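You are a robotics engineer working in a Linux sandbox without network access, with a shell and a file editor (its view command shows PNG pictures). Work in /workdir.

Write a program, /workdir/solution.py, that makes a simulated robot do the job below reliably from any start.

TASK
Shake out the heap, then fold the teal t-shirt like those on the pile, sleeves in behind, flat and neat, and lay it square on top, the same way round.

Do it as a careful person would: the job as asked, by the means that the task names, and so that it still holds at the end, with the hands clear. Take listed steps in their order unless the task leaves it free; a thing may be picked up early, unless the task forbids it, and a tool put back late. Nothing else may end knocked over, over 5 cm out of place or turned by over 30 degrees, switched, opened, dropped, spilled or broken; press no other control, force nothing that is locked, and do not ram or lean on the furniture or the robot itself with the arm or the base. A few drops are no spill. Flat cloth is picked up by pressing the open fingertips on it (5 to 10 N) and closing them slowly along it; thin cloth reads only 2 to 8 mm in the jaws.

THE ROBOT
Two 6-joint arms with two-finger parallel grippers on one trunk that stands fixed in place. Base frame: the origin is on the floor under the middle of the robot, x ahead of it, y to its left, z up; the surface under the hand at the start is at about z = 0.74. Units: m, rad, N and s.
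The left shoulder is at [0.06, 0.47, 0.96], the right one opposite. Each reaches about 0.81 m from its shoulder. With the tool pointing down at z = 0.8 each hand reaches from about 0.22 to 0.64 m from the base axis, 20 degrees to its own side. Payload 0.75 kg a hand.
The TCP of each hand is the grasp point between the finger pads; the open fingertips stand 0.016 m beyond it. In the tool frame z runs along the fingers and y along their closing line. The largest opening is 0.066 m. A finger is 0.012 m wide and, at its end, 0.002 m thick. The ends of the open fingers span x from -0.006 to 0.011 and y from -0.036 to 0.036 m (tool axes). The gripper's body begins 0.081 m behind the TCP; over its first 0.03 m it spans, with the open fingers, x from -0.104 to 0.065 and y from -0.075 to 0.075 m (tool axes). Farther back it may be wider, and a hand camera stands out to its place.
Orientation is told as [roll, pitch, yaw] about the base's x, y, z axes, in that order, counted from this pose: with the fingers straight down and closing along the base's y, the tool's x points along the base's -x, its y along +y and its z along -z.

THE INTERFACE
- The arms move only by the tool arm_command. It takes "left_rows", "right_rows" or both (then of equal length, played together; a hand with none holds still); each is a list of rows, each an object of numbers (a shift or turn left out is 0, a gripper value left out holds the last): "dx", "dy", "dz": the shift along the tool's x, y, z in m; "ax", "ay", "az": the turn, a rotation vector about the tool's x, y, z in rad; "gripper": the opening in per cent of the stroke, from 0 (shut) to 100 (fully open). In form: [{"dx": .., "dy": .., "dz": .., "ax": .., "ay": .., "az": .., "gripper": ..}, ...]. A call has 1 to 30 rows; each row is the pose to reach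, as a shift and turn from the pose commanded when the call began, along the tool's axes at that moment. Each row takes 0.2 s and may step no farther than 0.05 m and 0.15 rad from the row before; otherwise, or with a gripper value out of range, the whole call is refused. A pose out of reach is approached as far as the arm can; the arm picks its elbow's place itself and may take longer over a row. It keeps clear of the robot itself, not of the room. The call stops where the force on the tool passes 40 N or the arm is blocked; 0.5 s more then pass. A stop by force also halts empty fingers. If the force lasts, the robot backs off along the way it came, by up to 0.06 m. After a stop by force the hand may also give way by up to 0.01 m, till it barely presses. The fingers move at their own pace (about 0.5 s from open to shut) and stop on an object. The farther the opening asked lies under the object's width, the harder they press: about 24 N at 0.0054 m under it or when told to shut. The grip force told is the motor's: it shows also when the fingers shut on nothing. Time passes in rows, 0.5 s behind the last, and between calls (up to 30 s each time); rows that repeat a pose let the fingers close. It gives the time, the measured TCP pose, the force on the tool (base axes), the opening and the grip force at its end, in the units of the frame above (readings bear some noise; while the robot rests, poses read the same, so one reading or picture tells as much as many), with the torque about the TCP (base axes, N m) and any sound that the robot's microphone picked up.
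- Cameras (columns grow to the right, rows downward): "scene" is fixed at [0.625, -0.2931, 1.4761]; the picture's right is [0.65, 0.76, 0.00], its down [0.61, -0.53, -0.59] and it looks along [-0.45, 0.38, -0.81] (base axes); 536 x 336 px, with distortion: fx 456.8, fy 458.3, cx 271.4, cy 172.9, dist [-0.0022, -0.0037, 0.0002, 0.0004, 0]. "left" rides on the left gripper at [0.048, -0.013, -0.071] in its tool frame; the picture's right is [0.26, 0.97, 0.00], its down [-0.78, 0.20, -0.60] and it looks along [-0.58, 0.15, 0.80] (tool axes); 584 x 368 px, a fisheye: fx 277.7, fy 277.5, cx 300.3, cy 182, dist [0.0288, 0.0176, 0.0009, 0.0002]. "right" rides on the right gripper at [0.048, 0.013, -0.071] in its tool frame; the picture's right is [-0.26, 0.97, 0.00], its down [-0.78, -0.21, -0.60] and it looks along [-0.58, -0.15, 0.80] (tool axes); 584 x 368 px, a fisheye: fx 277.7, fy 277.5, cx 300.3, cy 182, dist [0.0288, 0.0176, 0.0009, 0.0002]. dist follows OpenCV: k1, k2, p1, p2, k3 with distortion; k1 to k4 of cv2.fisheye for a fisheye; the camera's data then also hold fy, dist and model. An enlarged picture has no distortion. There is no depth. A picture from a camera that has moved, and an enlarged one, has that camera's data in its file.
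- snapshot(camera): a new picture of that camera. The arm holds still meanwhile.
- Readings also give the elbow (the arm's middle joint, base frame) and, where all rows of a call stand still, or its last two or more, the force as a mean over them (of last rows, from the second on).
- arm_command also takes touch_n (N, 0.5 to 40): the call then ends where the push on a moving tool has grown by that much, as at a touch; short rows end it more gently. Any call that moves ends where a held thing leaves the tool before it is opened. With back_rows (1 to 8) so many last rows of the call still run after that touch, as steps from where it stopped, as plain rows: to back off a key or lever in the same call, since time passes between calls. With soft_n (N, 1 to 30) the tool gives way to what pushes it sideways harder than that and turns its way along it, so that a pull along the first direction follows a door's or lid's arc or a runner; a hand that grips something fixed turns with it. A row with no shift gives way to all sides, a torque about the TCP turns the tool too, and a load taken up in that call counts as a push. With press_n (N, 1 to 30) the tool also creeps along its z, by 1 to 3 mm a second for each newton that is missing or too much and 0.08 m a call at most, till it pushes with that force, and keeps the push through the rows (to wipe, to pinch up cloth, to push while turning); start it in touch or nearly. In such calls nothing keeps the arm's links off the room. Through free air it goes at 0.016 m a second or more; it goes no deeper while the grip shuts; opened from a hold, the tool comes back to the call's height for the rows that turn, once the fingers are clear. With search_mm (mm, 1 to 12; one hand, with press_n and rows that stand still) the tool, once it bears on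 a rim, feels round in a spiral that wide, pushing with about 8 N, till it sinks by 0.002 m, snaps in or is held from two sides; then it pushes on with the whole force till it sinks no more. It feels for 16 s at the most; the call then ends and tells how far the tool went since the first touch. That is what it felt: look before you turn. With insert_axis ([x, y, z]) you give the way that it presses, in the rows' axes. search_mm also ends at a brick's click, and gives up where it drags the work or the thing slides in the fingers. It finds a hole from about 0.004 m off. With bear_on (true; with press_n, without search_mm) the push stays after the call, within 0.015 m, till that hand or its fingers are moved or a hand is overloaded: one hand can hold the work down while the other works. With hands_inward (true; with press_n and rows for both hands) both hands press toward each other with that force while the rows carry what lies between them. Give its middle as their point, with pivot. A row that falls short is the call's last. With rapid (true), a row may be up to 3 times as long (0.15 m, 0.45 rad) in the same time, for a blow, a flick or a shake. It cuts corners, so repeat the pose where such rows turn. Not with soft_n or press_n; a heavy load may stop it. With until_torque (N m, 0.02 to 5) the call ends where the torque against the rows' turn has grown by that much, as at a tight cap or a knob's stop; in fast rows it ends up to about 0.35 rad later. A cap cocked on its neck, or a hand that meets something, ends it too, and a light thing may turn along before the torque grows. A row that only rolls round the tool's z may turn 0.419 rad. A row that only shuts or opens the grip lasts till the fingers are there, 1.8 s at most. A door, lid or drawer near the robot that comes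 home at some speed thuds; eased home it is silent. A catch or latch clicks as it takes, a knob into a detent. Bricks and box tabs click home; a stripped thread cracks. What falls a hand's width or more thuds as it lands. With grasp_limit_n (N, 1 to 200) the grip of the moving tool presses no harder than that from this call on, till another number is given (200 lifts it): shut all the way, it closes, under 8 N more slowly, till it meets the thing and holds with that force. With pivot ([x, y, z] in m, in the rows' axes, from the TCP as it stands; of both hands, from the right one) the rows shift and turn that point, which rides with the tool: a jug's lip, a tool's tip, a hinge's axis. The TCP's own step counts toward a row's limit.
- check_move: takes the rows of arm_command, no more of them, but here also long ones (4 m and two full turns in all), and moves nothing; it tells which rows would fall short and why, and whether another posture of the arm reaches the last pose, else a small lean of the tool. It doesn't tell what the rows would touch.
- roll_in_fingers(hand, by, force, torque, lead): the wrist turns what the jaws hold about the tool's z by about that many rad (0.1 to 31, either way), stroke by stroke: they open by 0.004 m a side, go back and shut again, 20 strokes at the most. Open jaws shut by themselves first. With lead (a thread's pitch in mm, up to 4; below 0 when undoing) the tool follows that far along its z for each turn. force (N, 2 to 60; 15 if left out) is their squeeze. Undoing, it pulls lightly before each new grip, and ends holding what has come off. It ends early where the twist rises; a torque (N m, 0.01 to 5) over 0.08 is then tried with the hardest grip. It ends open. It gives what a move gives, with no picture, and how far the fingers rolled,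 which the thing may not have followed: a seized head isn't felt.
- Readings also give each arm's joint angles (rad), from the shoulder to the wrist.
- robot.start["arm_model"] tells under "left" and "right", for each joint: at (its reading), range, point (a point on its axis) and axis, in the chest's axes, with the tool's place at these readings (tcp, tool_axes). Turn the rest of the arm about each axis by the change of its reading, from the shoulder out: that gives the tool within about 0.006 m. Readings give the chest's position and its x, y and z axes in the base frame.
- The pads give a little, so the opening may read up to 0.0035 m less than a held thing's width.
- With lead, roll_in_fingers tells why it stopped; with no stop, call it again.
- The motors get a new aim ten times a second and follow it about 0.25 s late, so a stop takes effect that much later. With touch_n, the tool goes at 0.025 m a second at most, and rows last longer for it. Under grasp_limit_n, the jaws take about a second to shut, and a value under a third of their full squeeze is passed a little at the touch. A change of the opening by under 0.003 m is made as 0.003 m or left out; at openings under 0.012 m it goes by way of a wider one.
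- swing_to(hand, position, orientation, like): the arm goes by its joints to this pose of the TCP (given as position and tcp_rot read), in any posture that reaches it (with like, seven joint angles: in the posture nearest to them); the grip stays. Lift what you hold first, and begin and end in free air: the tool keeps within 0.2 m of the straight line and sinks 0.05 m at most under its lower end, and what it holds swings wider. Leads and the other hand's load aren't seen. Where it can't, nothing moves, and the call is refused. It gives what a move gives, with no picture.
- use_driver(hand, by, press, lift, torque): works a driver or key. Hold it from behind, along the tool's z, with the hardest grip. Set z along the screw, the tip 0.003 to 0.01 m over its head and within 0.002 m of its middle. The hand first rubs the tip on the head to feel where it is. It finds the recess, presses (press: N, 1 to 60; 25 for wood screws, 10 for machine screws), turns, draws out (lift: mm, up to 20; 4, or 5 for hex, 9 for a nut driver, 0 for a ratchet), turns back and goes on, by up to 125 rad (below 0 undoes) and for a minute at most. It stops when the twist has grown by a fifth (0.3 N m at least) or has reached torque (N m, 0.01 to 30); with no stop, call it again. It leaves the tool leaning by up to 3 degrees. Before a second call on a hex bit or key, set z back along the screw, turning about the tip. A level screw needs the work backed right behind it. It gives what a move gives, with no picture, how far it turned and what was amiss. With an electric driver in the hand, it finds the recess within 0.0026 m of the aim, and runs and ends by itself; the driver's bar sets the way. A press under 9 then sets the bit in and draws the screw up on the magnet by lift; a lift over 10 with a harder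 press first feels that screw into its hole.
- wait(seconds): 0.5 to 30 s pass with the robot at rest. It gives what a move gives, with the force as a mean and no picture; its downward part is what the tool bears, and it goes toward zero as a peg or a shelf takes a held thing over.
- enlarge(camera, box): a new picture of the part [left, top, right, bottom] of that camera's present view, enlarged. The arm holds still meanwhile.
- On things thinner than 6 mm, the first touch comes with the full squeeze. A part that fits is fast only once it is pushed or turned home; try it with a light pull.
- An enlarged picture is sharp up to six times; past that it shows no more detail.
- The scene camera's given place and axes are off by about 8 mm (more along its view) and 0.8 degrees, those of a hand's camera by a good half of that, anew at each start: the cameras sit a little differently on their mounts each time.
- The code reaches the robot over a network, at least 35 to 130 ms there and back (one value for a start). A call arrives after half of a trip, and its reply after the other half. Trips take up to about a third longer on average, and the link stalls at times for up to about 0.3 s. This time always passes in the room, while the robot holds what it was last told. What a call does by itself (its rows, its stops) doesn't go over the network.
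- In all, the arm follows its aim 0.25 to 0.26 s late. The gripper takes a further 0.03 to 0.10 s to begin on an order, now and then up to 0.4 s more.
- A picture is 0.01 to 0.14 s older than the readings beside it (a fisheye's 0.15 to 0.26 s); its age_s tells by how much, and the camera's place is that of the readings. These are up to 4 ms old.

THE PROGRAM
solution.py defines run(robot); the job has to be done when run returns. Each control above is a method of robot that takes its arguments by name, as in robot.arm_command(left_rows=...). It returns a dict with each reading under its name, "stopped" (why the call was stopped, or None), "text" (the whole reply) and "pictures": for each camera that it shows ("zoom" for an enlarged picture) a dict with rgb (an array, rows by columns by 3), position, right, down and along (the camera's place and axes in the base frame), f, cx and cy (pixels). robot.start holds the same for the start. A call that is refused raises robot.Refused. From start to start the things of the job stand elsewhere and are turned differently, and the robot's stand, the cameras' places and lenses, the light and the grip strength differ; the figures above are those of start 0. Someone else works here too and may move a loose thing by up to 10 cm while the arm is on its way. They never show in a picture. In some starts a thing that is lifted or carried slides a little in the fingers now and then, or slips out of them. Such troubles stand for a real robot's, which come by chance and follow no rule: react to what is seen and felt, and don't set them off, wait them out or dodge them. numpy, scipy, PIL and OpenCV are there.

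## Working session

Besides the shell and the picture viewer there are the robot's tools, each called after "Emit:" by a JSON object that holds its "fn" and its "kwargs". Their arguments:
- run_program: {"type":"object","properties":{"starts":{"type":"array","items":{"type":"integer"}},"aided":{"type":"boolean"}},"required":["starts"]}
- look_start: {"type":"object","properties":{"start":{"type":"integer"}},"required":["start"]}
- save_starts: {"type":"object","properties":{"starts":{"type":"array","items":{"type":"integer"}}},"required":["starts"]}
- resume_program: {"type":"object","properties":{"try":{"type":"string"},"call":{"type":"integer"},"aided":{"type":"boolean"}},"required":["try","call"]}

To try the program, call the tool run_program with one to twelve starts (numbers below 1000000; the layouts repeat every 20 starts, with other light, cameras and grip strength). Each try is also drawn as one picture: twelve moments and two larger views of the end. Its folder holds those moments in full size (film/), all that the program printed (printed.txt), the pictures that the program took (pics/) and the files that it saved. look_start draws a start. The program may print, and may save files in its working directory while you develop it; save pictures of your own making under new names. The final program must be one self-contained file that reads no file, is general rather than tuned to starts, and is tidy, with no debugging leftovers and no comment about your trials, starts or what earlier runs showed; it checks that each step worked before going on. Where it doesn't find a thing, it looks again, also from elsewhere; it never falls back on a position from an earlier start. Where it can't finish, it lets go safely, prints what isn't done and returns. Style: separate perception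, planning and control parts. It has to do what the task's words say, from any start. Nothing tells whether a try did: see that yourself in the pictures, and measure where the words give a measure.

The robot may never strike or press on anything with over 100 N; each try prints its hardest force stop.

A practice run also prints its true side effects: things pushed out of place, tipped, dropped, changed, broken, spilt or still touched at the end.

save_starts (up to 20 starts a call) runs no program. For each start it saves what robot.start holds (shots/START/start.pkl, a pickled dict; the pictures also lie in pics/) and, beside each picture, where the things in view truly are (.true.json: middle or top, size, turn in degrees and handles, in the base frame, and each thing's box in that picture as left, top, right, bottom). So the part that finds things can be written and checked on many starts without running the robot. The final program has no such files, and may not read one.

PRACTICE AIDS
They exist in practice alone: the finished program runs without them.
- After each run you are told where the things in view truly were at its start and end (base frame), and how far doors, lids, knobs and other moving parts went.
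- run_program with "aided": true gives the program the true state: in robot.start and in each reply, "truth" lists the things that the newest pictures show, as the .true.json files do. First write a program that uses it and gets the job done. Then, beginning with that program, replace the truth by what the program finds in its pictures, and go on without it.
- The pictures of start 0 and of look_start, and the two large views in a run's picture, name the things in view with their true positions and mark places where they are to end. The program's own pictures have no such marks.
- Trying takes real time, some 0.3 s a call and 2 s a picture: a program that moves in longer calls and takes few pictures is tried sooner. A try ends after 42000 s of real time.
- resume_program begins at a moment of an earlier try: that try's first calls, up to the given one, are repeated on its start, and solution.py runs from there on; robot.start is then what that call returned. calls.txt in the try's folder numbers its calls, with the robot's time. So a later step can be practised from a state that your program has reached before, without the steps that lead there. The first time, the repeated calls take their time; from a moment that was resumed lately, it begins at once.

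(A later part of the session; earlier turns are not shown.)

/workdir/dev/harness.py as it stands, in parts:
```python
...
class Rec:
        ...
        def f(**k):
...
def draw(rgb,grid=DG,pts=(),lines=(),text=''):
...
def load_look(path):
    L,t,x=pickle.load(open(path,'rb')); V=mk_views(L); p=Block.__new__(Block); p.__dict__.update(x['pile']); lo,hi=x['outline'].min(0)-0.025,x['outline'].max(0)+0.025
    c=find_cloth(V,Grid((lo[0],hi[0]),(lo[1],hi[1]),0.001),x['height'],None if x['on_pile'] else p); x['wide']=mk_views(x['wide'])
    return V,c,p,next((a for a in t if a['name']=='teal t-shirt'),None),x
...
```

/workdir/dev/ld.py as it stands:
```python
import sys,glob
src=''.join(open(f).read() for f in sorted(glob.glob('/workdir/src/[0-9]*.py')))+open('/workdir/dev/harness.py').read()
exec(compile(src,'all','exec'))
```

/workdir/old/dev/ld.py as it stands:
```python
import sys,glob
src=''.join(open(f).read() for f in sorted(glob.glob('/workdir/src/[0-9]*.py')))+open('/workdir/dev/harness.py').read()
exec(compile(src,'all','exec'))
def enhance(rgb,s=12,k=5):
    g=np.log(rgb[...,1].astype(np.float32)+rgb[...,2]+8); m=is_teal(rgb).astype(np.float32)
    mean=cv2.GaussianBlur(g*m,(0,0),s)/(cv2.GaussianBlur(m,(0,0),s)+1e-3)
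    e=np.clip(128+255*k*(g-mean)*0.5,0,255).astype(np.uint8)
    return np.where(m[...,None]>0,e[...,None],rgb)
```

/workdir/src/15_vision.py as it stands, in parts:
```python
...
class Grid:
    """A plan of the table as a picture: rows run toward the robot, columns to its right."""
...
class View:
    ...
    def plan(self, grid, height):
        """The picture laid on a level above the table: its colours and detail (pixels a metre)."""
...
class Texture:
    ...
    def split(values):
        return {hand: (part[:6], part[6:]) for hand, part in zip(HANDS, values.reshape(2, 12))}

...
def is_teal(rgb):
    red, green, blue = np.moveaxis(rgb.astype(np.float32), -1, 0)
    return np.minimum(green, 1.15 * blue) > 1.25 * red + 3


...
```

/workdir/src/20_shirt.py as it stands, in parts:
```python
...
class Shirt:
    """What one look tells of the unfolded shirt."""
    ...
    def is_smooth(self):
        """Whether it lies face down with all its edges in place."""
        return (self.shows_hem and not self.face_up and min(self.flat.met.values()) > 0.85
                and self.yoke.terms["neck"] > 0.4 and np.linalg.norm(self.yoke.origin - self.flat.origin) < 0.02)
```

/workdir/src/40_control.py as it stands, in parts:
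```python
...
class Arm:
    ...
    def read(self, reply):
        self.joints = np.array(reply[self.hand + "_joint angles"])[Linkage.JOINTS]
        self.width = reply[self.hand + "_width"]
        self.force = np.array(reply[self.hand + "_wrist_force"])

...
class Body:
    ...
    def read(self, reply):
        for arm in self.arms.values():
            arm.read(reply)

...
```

Emit:
{"fn": "run_program", "kwargs": {"starts": [0,1,2,3,5,8,9,10,16,17,18,19], "aided": true}}

```text
start 0: the program ran to its end; ended at 318 s after 199 calls; force stops 0; side effects: none; picture: runs/034_start0/film.png
truly, at the start (base frame, m): teal t-shirt middle [0.455, -0.054, 0.771], its own corners (two of the hem, then the upper outer ends) [[0.464, -0.014, 0.741], [0.483, -0.064, 0.742], [0.467, -0.174, 0.741], [0.399, -0.017, 0.741]], the middle of its top edge [0.455, -0.078, 0.783], 20% lying open; folded teal t-shirt middle [0.411, 0.292, 0.771], turned -75.0 degrees; folded teal t-shirt middle [0.421, 0.305, 0.75], turned -78.0 degrees
truly, at the end (base frame, m): teal t-shirt middle [0.427, -0.283, 0.752], its own corners (two of the hem, then the upper outer ends) [[0.495, -0.066, 0.748], [0.413, -0.298, 0.741], [0.432, -0.473, 0.754], [0.435, -0.074, 0.752]], the middle of its top edge [0.492, -0.318, 0.742], 42% lying open
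Not done: the shirt does not lie flat.

start 1: the program ran to its end; ended at 240 s after 160 calls; force stops 0; side effects: none; picture: runs/034_start1/film.png
truly, at the start (base frame, m): teal t-shirt middle [0.463, -0.061, 0.772], its own corners (two of the hem, then the upper outer ends) [[0.376, -0.068, 0.742], [0.449, -0.056, 0.741], [0.509, -0.159, 0.741], [0.405, 0.015, 0.741]], the middle of its top edge [0.551, -0.084, 0.742], 21% lying open; folded teal t-shirt middle [0.454, 0.253, 0.771], turned -82.0 degrees; folded teal t-shirt middle [0.465, 0.264, 0.75], turned -84.0 degrees
truly, at the end (base frame, m): teal t-shirt middle [0.443, -0.105, 0.749], its own corners (two of the hem, then the upper outer ends) [[0.617, 0.019, 0.785], [0.635, -0.052, 0.775], [0.385, -0.224, 0.743], [0.35, -0.085, 0.773]], the middle of its top edge [0.259, -0.168, 0.742], 51% lying open; folded teal t-shirt middle [0.454, 0.253, 0.771], turned -82.0 degrees; folded teal t-shirt middle [0.465, 0.264, 0.75], turned -84.0 degrees
Not done: the cloth is not in the fingers.

start 2: the program ran to its end; ended at 253 s after 171 calls; force stops 0; side effects: none; picture: runs/034_start2/film.png
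truly, at the start (base frame, m): teal t-shirt middle [0.455, -0.054, 0.771], its own corners (two of the hem, then the upper outer ends) [[0.464, -0.014, 0.741], [0.483, -0.064, 0.742], [0.467, -0.174, 0.741], [0.399, -0.017, 0.741]], the middle of its top edge [0.455, -0.078, 0.783], 20% lying open; folded teal t-shirt middle [0.479, 0.263, 0.771], turned -107.0 degrees; folded teal t-shirt middle [0.489, 0.265, 0.75], turned -109.0 degrees
truly, at the end (base frame, m): teal t-shirt middle [0.462, 0.273, 0.798], its own corners (two of the hem, then the upper outer ends) [[0.548, 0.306, 0.791], [0.498, 0.204, 0.791], [0.493, 0.215, 0.798], [0.481, 0.36, 0.811]], the middle of its top edge [0.574, 0.262, 0.785], 29% lying open

start 3: the program ran to its end; ended at 255 s after 159 calls; force stops 0; side effects: none; picture: runs/034_start3/film.png
truly, at the start (base frame, m): teal t-shirt middle [0.464, -0.061, 0.772], its own corners (two of the hem, then the upper outer ends) [[0.376, -0.068, 0.742], [0.449, -0.056, 0.741], [0.509, -0.159, 0.741], [0.405, 0.015, 0.741]], the middle of its top edge [0.551, -0.084, 0.742], 21% lying open; folded teal t-shirt middle [0.474, 0.243, 0.771], turned -65.0 degrees; folded teal t-shirt middle [0.482, 0.249, 0.75], turned -68.0 degrees
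truly, at the end (base frame, m): teal t-shirt middle [0.463, -0.082, 0.748], its own corners (two of the hem, then the upper outer ends) [[0.659, 0.054, 0.749], [0.664, -0.049, 0.759], [0.403, -0.194, 0.744], [0.387, -0.085, 0.777]], the middle of its top edge [0.278, -0.14, 0.742], 52% lying open; folded teal t-shirt middle [0.473, 0.244, 0.771], turned -64.0 degrees; folded teal t-shirt middle [0.481, 0.25, 0.75], turned -67.0 degrees
Not done: an arm was stopped on its way.

start 5: the program ran to its end; ended at 330 s after 203 calls; force stops 0; side effects: none; picture: runs/034_start5/film.png
truly, at the start (base frame, m): teal t-shirt middle [0.475, -0.086, 0.771], its own corners (two of the hem, then the upper outer ends) [[0.466, -0.126, 0.741], [0.447, -0.076, 0.742], [0.463, 0.034, 0.741], [0.531, -0.123, 0.741]], the middle of its top edge [0.475, -0.062, 0.783], 20% lying open; folded teal t-shirt middle [0.475, 0.277, 0.771], turned -94.0 degrees; folded teal t-shirt middle [0.485, 0.276, 0.75], turned -97.0 degrees
truly, at the end (base frame, m): teal t-shirt middle [0.399, -0.336, 0.759], its own corners (two of the hem, then the upper outer ends) [[0.352, -0.173, 0.757], [0.41, -0.194, 0.742], [0.439, -0.249, 0.772], [0.42, -0.335, 0.778]], the middle of its top edge [0.428, -0.49, 0.748], 29% lying open
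Not done: the shirt does not lie flat.

start 8: the program ran to its end; ended at 255 s after 164 calls; force stops 0; side effects: none; picture: runs/034_start8/film.png
truly, at the start (base frame, m): teal t-shirt middle [0.467, -0.079, 0.772], its own corners (two of the hem, then the upper outer ends) [[0.554, -0.071, 0.742], [0.481, -0.084, 0.741], [0.421, 0.019, 0.741], [0.525, -0.155, 0.741]], the middle of its top edge [0.379, -0.056, 0.742], 21% lying open; folded teal t-shirt middle [0.437, 0.271, 0.771], turned -104.0 degrees; folded teal t-shirt middle [0.446, 0.27, 0.75], turned -106.0 degrees
truly, at the end (base frame, m): teal t-shirt middle [0.453, -0.05, 0.748], its own corners (two of the hem, then the upper outer ends) [[0.633, 0.103, 0.764], [0.661, -0.044, 0.759], [0.38, -0.075, 0.748], [0.341, -0.02, 0.749]], the middle of its top edge [0.256, -0.064, 0.743], 59% lying open; folded teal t-shirt middle [0.437, 0.271, 0.771], turned -104.0 degrees; folded teal t-shirt middle [0.446, 0.27, 0.75], turned -106.0 degrees; spotted cloth middle [0.632, 0.521, 0.755], its own corners [[0.768, 0.591, 0.741], [0.553, 0.601, 0.741], [0.505, 0.443, 0.741], [0.748, 0.454, 0.742]], 38% lying open
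Not done: the cloth is not in the fingers.

start 9: the program ran to its end; ended at 320 s after 199 calls; force stops 0; side effects: none; picture: runs/034_start9/film.png
truly, at the start (base frame, m): teal t-shirt middle [0.463, -0.061, 0.772], its own corners (two of the hem, then the upper outer ends) [[0.376, -0.068, 0.742], [0.449, -0.056, 0.741], [0.509, -0.159, 0.741], [0.405, 0.015, 0.741]], the middle of its top edge [0.551, -0.084, 0.742], 21% lying open; folded teal t-shirt middle [0.392, 0.261, 0.771], turned -85.0 degrees; folded teal t-shirt middle [0.404, 0.268, 0.75], turned -88.0 degrees
truly, at the end (base frame, m): teal t-shirt middle [0.436, -0.087, 0.745], its own corners (two of the hem, then the upper outer ends) [[0.631, 0.078, 0.742], [0.66, -0.216, 0.748], [0.399, -0.319, 0.742], [0.326, 0.081, 0.741]], the middle of its top edge [0.247, -0.11, 0.742], 87% lying open; folded teal t-shirt middle [0.392, 0.261, 0.771], turned -85.0 degrees; folded teal t-shirt middle [0.404, 0.268, 0.75], turned -88.0 degrees
Not done: the shirt does not lie flat.

start 10: the program ran to its end; ended at 314 s after 203 calls; force stops 0; side effects: none; picture: runs/034_start10/film.png
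truly, at the start (base frame, m): teal t-shirt middle [0.467, -0.079, 0.772], its own corners (two of the hem, then the upper outer ends) [[0.554, -0.071, 0.742], [0.481, -0.084, 0.741], [0.421, 0.019, 0.741], [0.525, -0.155, 0.741]], the middle of its top edge [0.379, -0.056, 0.742], 21% lying open; folded teal t-shirt middle [0.453, 0.283, 0.771], turned -59.0 degrees; folded teal t-shirt middle [0.459, 0.288, 0.75], turned -61.0 degrees
truly, at the end (base frame, m): teal t-shirt middle [0.403, -0.117, 0.75], its own corners (two of the hem, then the upper outer ends) [[0.316, -0.233, 0.758], [0.543, -0.251, 0.742], [0.421, -0.223, 0.741], [0.363, 0.094, 0.741]], the middle of its top edge [0.264, -0.107, 0.742], 49% lying open; folded teal t-shirt middle [0.453, 0.283, 0.771], turned -59.0 degrees; folded teal t-shirt middle [0.459, 0.288, 0.75], turned -61.0 degrees
Not done: the shirt does not lie flat.

start 16: the program ran to its end; ended at 317 s after 207 calls; force stops 0; side effects: none; picture: runs/034_start16/film.png
truly, at the start (base frame, m): teal t-shirt middle [0.455, -0.054, 0.771], its own corners (two of the hem, then the upper outer ends) [[0.464, -0.014, 0.741], [0.483, -0.064, 0.742], [0.467, -0.174, 0.741], [0.399, -0.017, 0.741]], the middle of its top edge [0.455, -0.078, 0.783], 20% lying open; folded teal t-shirt middle [0.426, 0.275, 0.771], turned -112.0 degrees; folded teal t-shirt middle [0.435, 0.279, 0.75], turned -114.0 degrees
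truly, at the end (base frame, m): teal t-shirt middle [0.423, -0.054, 0.746], its own corners (two of the hem, then the upper outer ends) [[0.633, 0.106, 0.742], [0.605, -0.19, 0.751], [0.33, -0.27, 0.744], [0.352, 0.148, 0.741]], the middle of its top edge [0.257, -0.072, 0.742], 80% lying open; folded teal t-shirt middle [0.426, 0.275, 0.771], turned -112.0 degrees; folded teal t-shirt middle [0.435, 0.279, 0.75], turned -114.0 degrees
Not done: the shirt does not lie flat.

start 17: the program ran to its end; ended at 263 s after 179 calls; force stops 1, the hardest at 51 N; side effects: none; picture: runs/034_start17/film.png
truly, at the start (base frame, m): teal t-shirt middle [0.463, -0.061, 0.772], its own corners (two of the hem, then the upper outer ends) [[0.376, -0.068, 0.742], [0.449, -0.056, 0.741], [0.509, -0.159, 0.741], [0.405, 0.015, 0.741]], the middle of its top edge [0.551, -0.084, 0.742], 21% lying open; folded teal t-shirt middle [0.477, 0.297, 0.771], turned -99.0 degrees; folded teal t-shirt middle [0.486, 0.294, 0.75], turned -101.0 degrees
truly, at the end (base frame, m): teal t-shirt middle [0.456, 0.282, 0.797], its own corners (two of the hem, then the upper outer ends) [[0.57, 0.32, 0.783], [0.55, 0.205, 0.792], [0.34, 0.197, 0.741], [0.488, 0.306, 0.809]], the middle of its top edge [0.442, 0.35, 0.819], 28% lying open

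start 18: the program ran to its end; ended at 329 s after 201 calls; force stops 0; side effects: none; picture: runs/034_start18/film.png
truly, at the start (base frame, m): teal t-shirt middle [0.455, -0.054, 0.771], its own corners (two of the hem, then the upper outer ends) [[0.464, -0.014, 0.741], [0.483, -0.064, 0.742], [0.467, -0.174, 0.741], [0.399, -0.017, 0.741]], the middle of its top edge [0.455, -0.078, 0.783], 20% lying open; folded teal t-shirt middle [0.454, 0.284, 0.771], turned -65.0 degrees; folded teal t-shirt middle [0.461, 0.29, 0.75], turned -68.0 degrees
truly, at the end (base frame, m): teal t-shirt middle [0.427, -0.241, 0.753], its own corners (two of the hem, then the upper outer ends) [[0.424, -0.483, 0.758], [0.445, -0.329, 0.742], [0.419, -0.042, 0.748], [0.441, -0.284, 0.741]], the middle of its top edge [0.462, -0.07, 0.742], 39% lying open
Not done: the shirt does not lie flat.

start 19: the program ran to its end; ended at 279 s after 187 calls; force stops 1, the hardest at 42 N; side effects: none; picture: runs/034_start19/film.png
truly, at the start (base frame, m): teal t-shirt middle [0.455, -0.054, 0.771], its own corners (two of the hem, then the upper outer ends) [[0.464, -0.014, 0.741], [0.483, -0.064, 0.742], [0.467, -0.174, 0.741], [0.399, -0.017, 0.741]], the middle of its top edge [0.455, -0.078, 0.783], 20% lying open; folded teal t-shirt middle [0.475, 0.303, 0.771], turned -90.0 degrees; folded teal t-shirt middle [0.486, 0.306, 0.75], turned -92.0 degrees
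truly, at the end (base frame, m): teal t-shirt middle [0.441, -0.042, 0.748], its own corners (two of the hem, then the upper outer ends) [[0.645, 0.054, 0.779], [0.64, -0.07, 0.751], [0.32, -0.13, 0.752], [0.334, 0.034, 0.764]], the middle of its top edge [0.249, -0.041, 0.742], 56% lying open; folded teal t-shirt middle [0.475, 0.303, 0.771], turned -90.0 degrees; folded teal t-shirt middle [0.486, 0.306, 0.75], turned -92.0 degrees
Not done: an arm was stopped on its way.
```

```bash
cd /workdir; sort -k2 -n /tmp/mon.txt | head -3; tail -2 /tmp/mon.txt; cat > dev/sheet.py <<'E'
# usage: sheet.py scale cols pattern... : one tile for each look, re-running perception
exec(open('/workdir/dev/ld.py').read())
def tile(f,sc,box=None,annot=True):
    V,c,p,t,x=load_look(f); cen=(x['outline'].min(0)+x['outline'].max(0))/2; h=box or 0.27
    g=Grid(cen[0]+np.array([-h,h]),cen[1]+np.array([-h,h]),0.001/sc); v=max(V,key=lambda v:v.plan(g,x['height'])[1].sum())
    fine=Grid(cen[0]+np.array([-h,h]),cen[1]+np.array([-h,h]),min(0.001,0.001/sc)); col,d=v.plan(fine,x['height']); col=col*(d>0)[...,None]
    L=np.log(col[...,1:].sum(-1,dtype=np.float32)+8); m=is_teal(col).astype(np.float32); mean=cv2.GaussianBlur(L*m,(0,0),14)/(cv2.GaussianBlur(m,(0,0),14)+1e-3)
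    e=np.clip(150+255*1.6*(L-mean),0,255); col=np.where(m[...,None]>0,(e[...,None]*[0.6,1,1]),col).astype(np.uint8); col=cv2.resize(col,g.shape[::-1],interpolation=cv2.INTER_AREA)
    pts=[] if not t else [(q,k) for q,k in zip(t['own_corners']+[t['neck']],[(0,255,0),(0,255,0),(255,0,255),(255,0,255),(0,255,255)])]; txt=f.split('start')[1].split('/')[0]+':'+f[-7:-4]; lines=[]
    if annot and x['height']<0.005 and c:
        s=Shirt(V,c); txt+=f" y{s.yoke.score:.1f} {'F'*int(s.lies_flat)}{'H'*int(s.shows_hem)}{'U'*int(s.face_up)}{'S'*int(s.is_smooth())} a{c.area:.3f}"
        if s.shows_yoke: pts+=[(q,(0,0,255)) for q in s.yoke.shoulders]
        if s.shows_hem: pts+=[(q,(0,0,255)) for q in s.flat.hem]
    return draw(col,g,pts,lines,txt)
def sheet(I,cols,name='/workdir/m.png'):
    h=max(i.shape[0] for i in I); w=max(i.shape[1] for i in I); R=-(-len(I)//cols); out=np.zeros((R*h,cols*w,3),np.uint8)
    for k,i in enumerate(I): out[k//cols*h:k//cols*h+i.shape[0],k%cols*w:k%cols*w+i.shape[1]]=i
    cv2.imwrite(name,out); print(len(I),out.shape)
if __name__=='__main__':
    sc=float(sys.argv[1]); cols=int(sys.argv[2]); box=float(os.environ.get('BOX',0.27))
    sheet([tile(f,sc,box) for p in sys.argv[3:] for f in sorted(glob.glob(p))],cols,os.environ.get('OUT','/workdir/m.png'))
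E
for s in 0 1 2 3 5 8 9 10 16 17 18 19; do echo -n "$s: "; grep -E '# (HANG|LAY|TROUBLE|ROLL|HALVE|CLAMP)' runs/034_start$s/log.txt | awk '{printf "%s ", ($2=="LAY")?$3:$2}'; echo; done; grep CAL runs/034*/log.txt | cut -c1-60; grep -h 'real=' runs/034_start0/log.txt | sed 's/.*real=\([0-9]*\).*/\1/' | paste -sd+ | bc; python3 dev/sheet.py 0.6 6 'runs/034_start0/views*' 'runs/034_start5/views*'
```

```text
0: HANG HANG ends HANG HANG HANG HANG HANG HANG ends HANG TROUBLE 
1: HANG HANG ends shoulders hem ROLL ROLL ROLL ROLL HALVE TROUBLE 
2: HANG HANG ends shoulders hem TROUBLE ROLL ROLL ROLL ROLL HALVE CLAMP 
3: HANG HANG ends shoulders hem ROLL ROLL ROLL ROLL HALVE TROUBLE 
5: HANG HANG ends HANG HANG ends shoulders shoulders HANG HANG HANG TROUBLE 
8: HANG HANG ends shoulders shoulders hem ROLL ROLL ROLL ROLL TROUBLE 
9: HANG HANG HANG ends shoulders TROUBLE shoulders HANG HANG HANG ends shoulders TROUBLE 
10: HANG HANG ends shoulders HANG HANG ends shoulders TROUBLE shoulders shoulders shoulders TROUBLE 
16: HANG HANG HANG ends HANG HANG ends shoulders shoulders shoulders shoulders TROUBLE 
17: HANG HANG ends shoulders hem ROLL ROLL ROLL ROLL HALVE CLAMP 
18: HANG HANG HANG HANG HANG ends shoulders HANG HANG ends HANG TROUBLE 
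19: HANG HANG HANG HANG ends shoulders hem ROLL ROLL ROLL ROLL HALVE TROUBLE 
runs/034_start0/log.txt:  # CAL 0.9044166117336849 [[0.0, -0
runs/034_start1/log.txt:  # CAL 0.9196710942441493 [[0.019, 
runs/034_start10/log.txt:  # CAL 0.8990415335463259 [[0.018,
runs/034_start16/log.txt:  # CAL 0.9127086007702182 [[-0.015
runs/034_start17/log.txt:  # CAL 0.9015471167369902 [[-0.019
runs/034_start18/log.txt:  # CAL 0.898876404494382 [[0.015, 
runs/034_start19/log.txt:  # CAL 0.9221284879948086 [[-0.029
runs/034_start2/log.txt:  # CAL 0.8857655502392344 [[0.026, 
runs/034_start3/log.txt:  # CAL 0.8818353236957888 [[-0.02, 
runs/034_start5/log.txt:  # CAL 0.9020293911826452 [[-0.006,
runs/034_start8/log.txt:  # CAL 0.9050593379138039 [[0.011, 
runs/034_start9/log.txt:  # CAL 0.8957609451007644 [[0.022, 
22 (1296, 1944, 3)sort: cannot read: /tmp/mon.txt: No such file or directory
tail: cannot open '/tmp/mon.txt' for reading: No such file or directory
bash: bc: command not found
```

View /workdir/m.png

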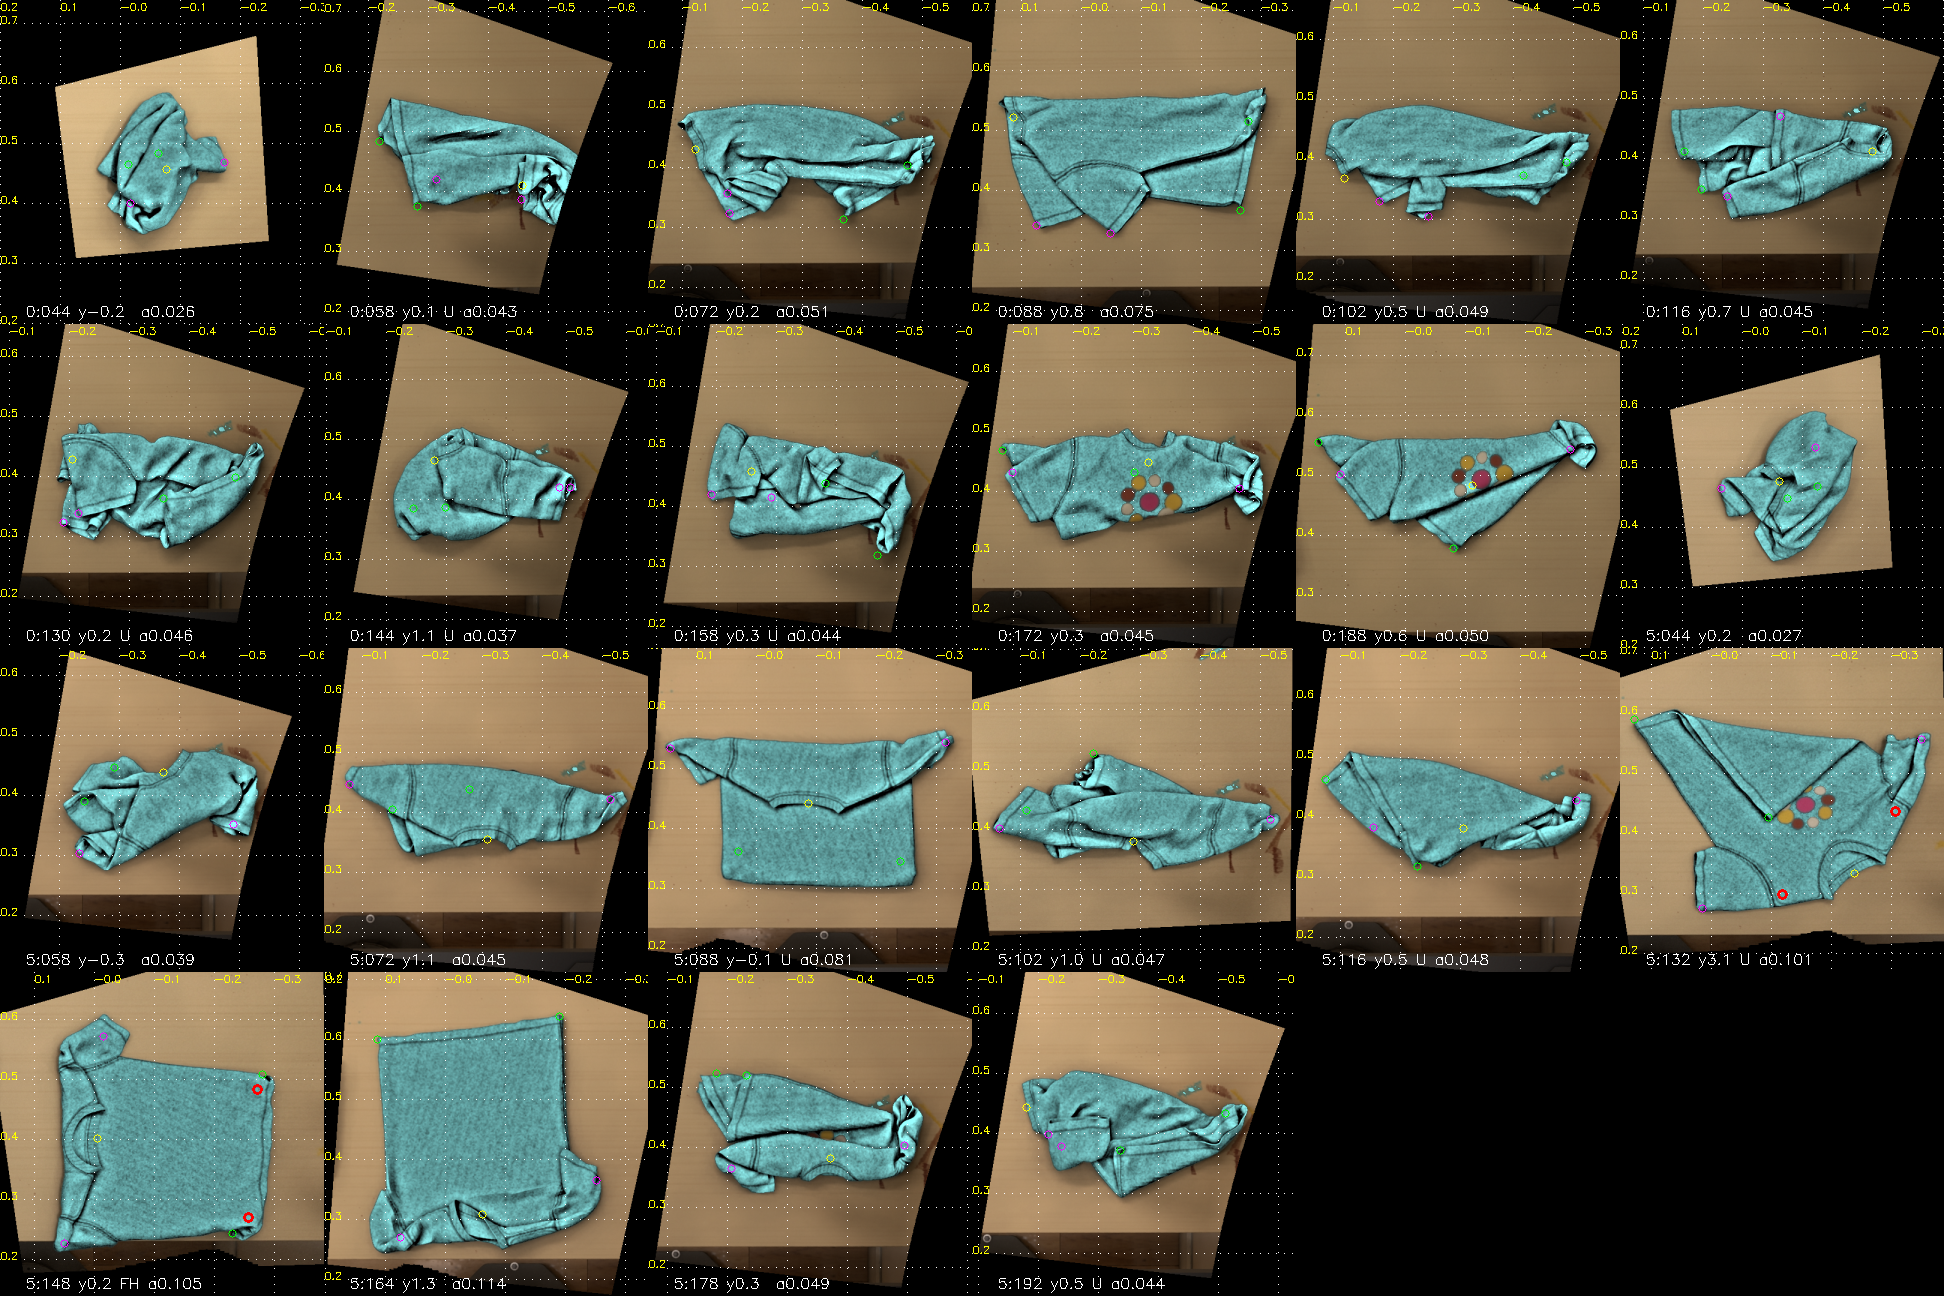

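```bash
cd /workdir; OUT=m1.png python3 dev/sheet.py 0.6 6 'runs/034_start9/views*' 'runs/034_start10/views*' & OUT=m2.png python3 dev/sheet.py 0.6 6 'runs/034_start16/views*' 'runs/034_start18/views*'; wait
```

```text
22 (1296, 1944, 3)
22 (1296, 1944, 3)
```

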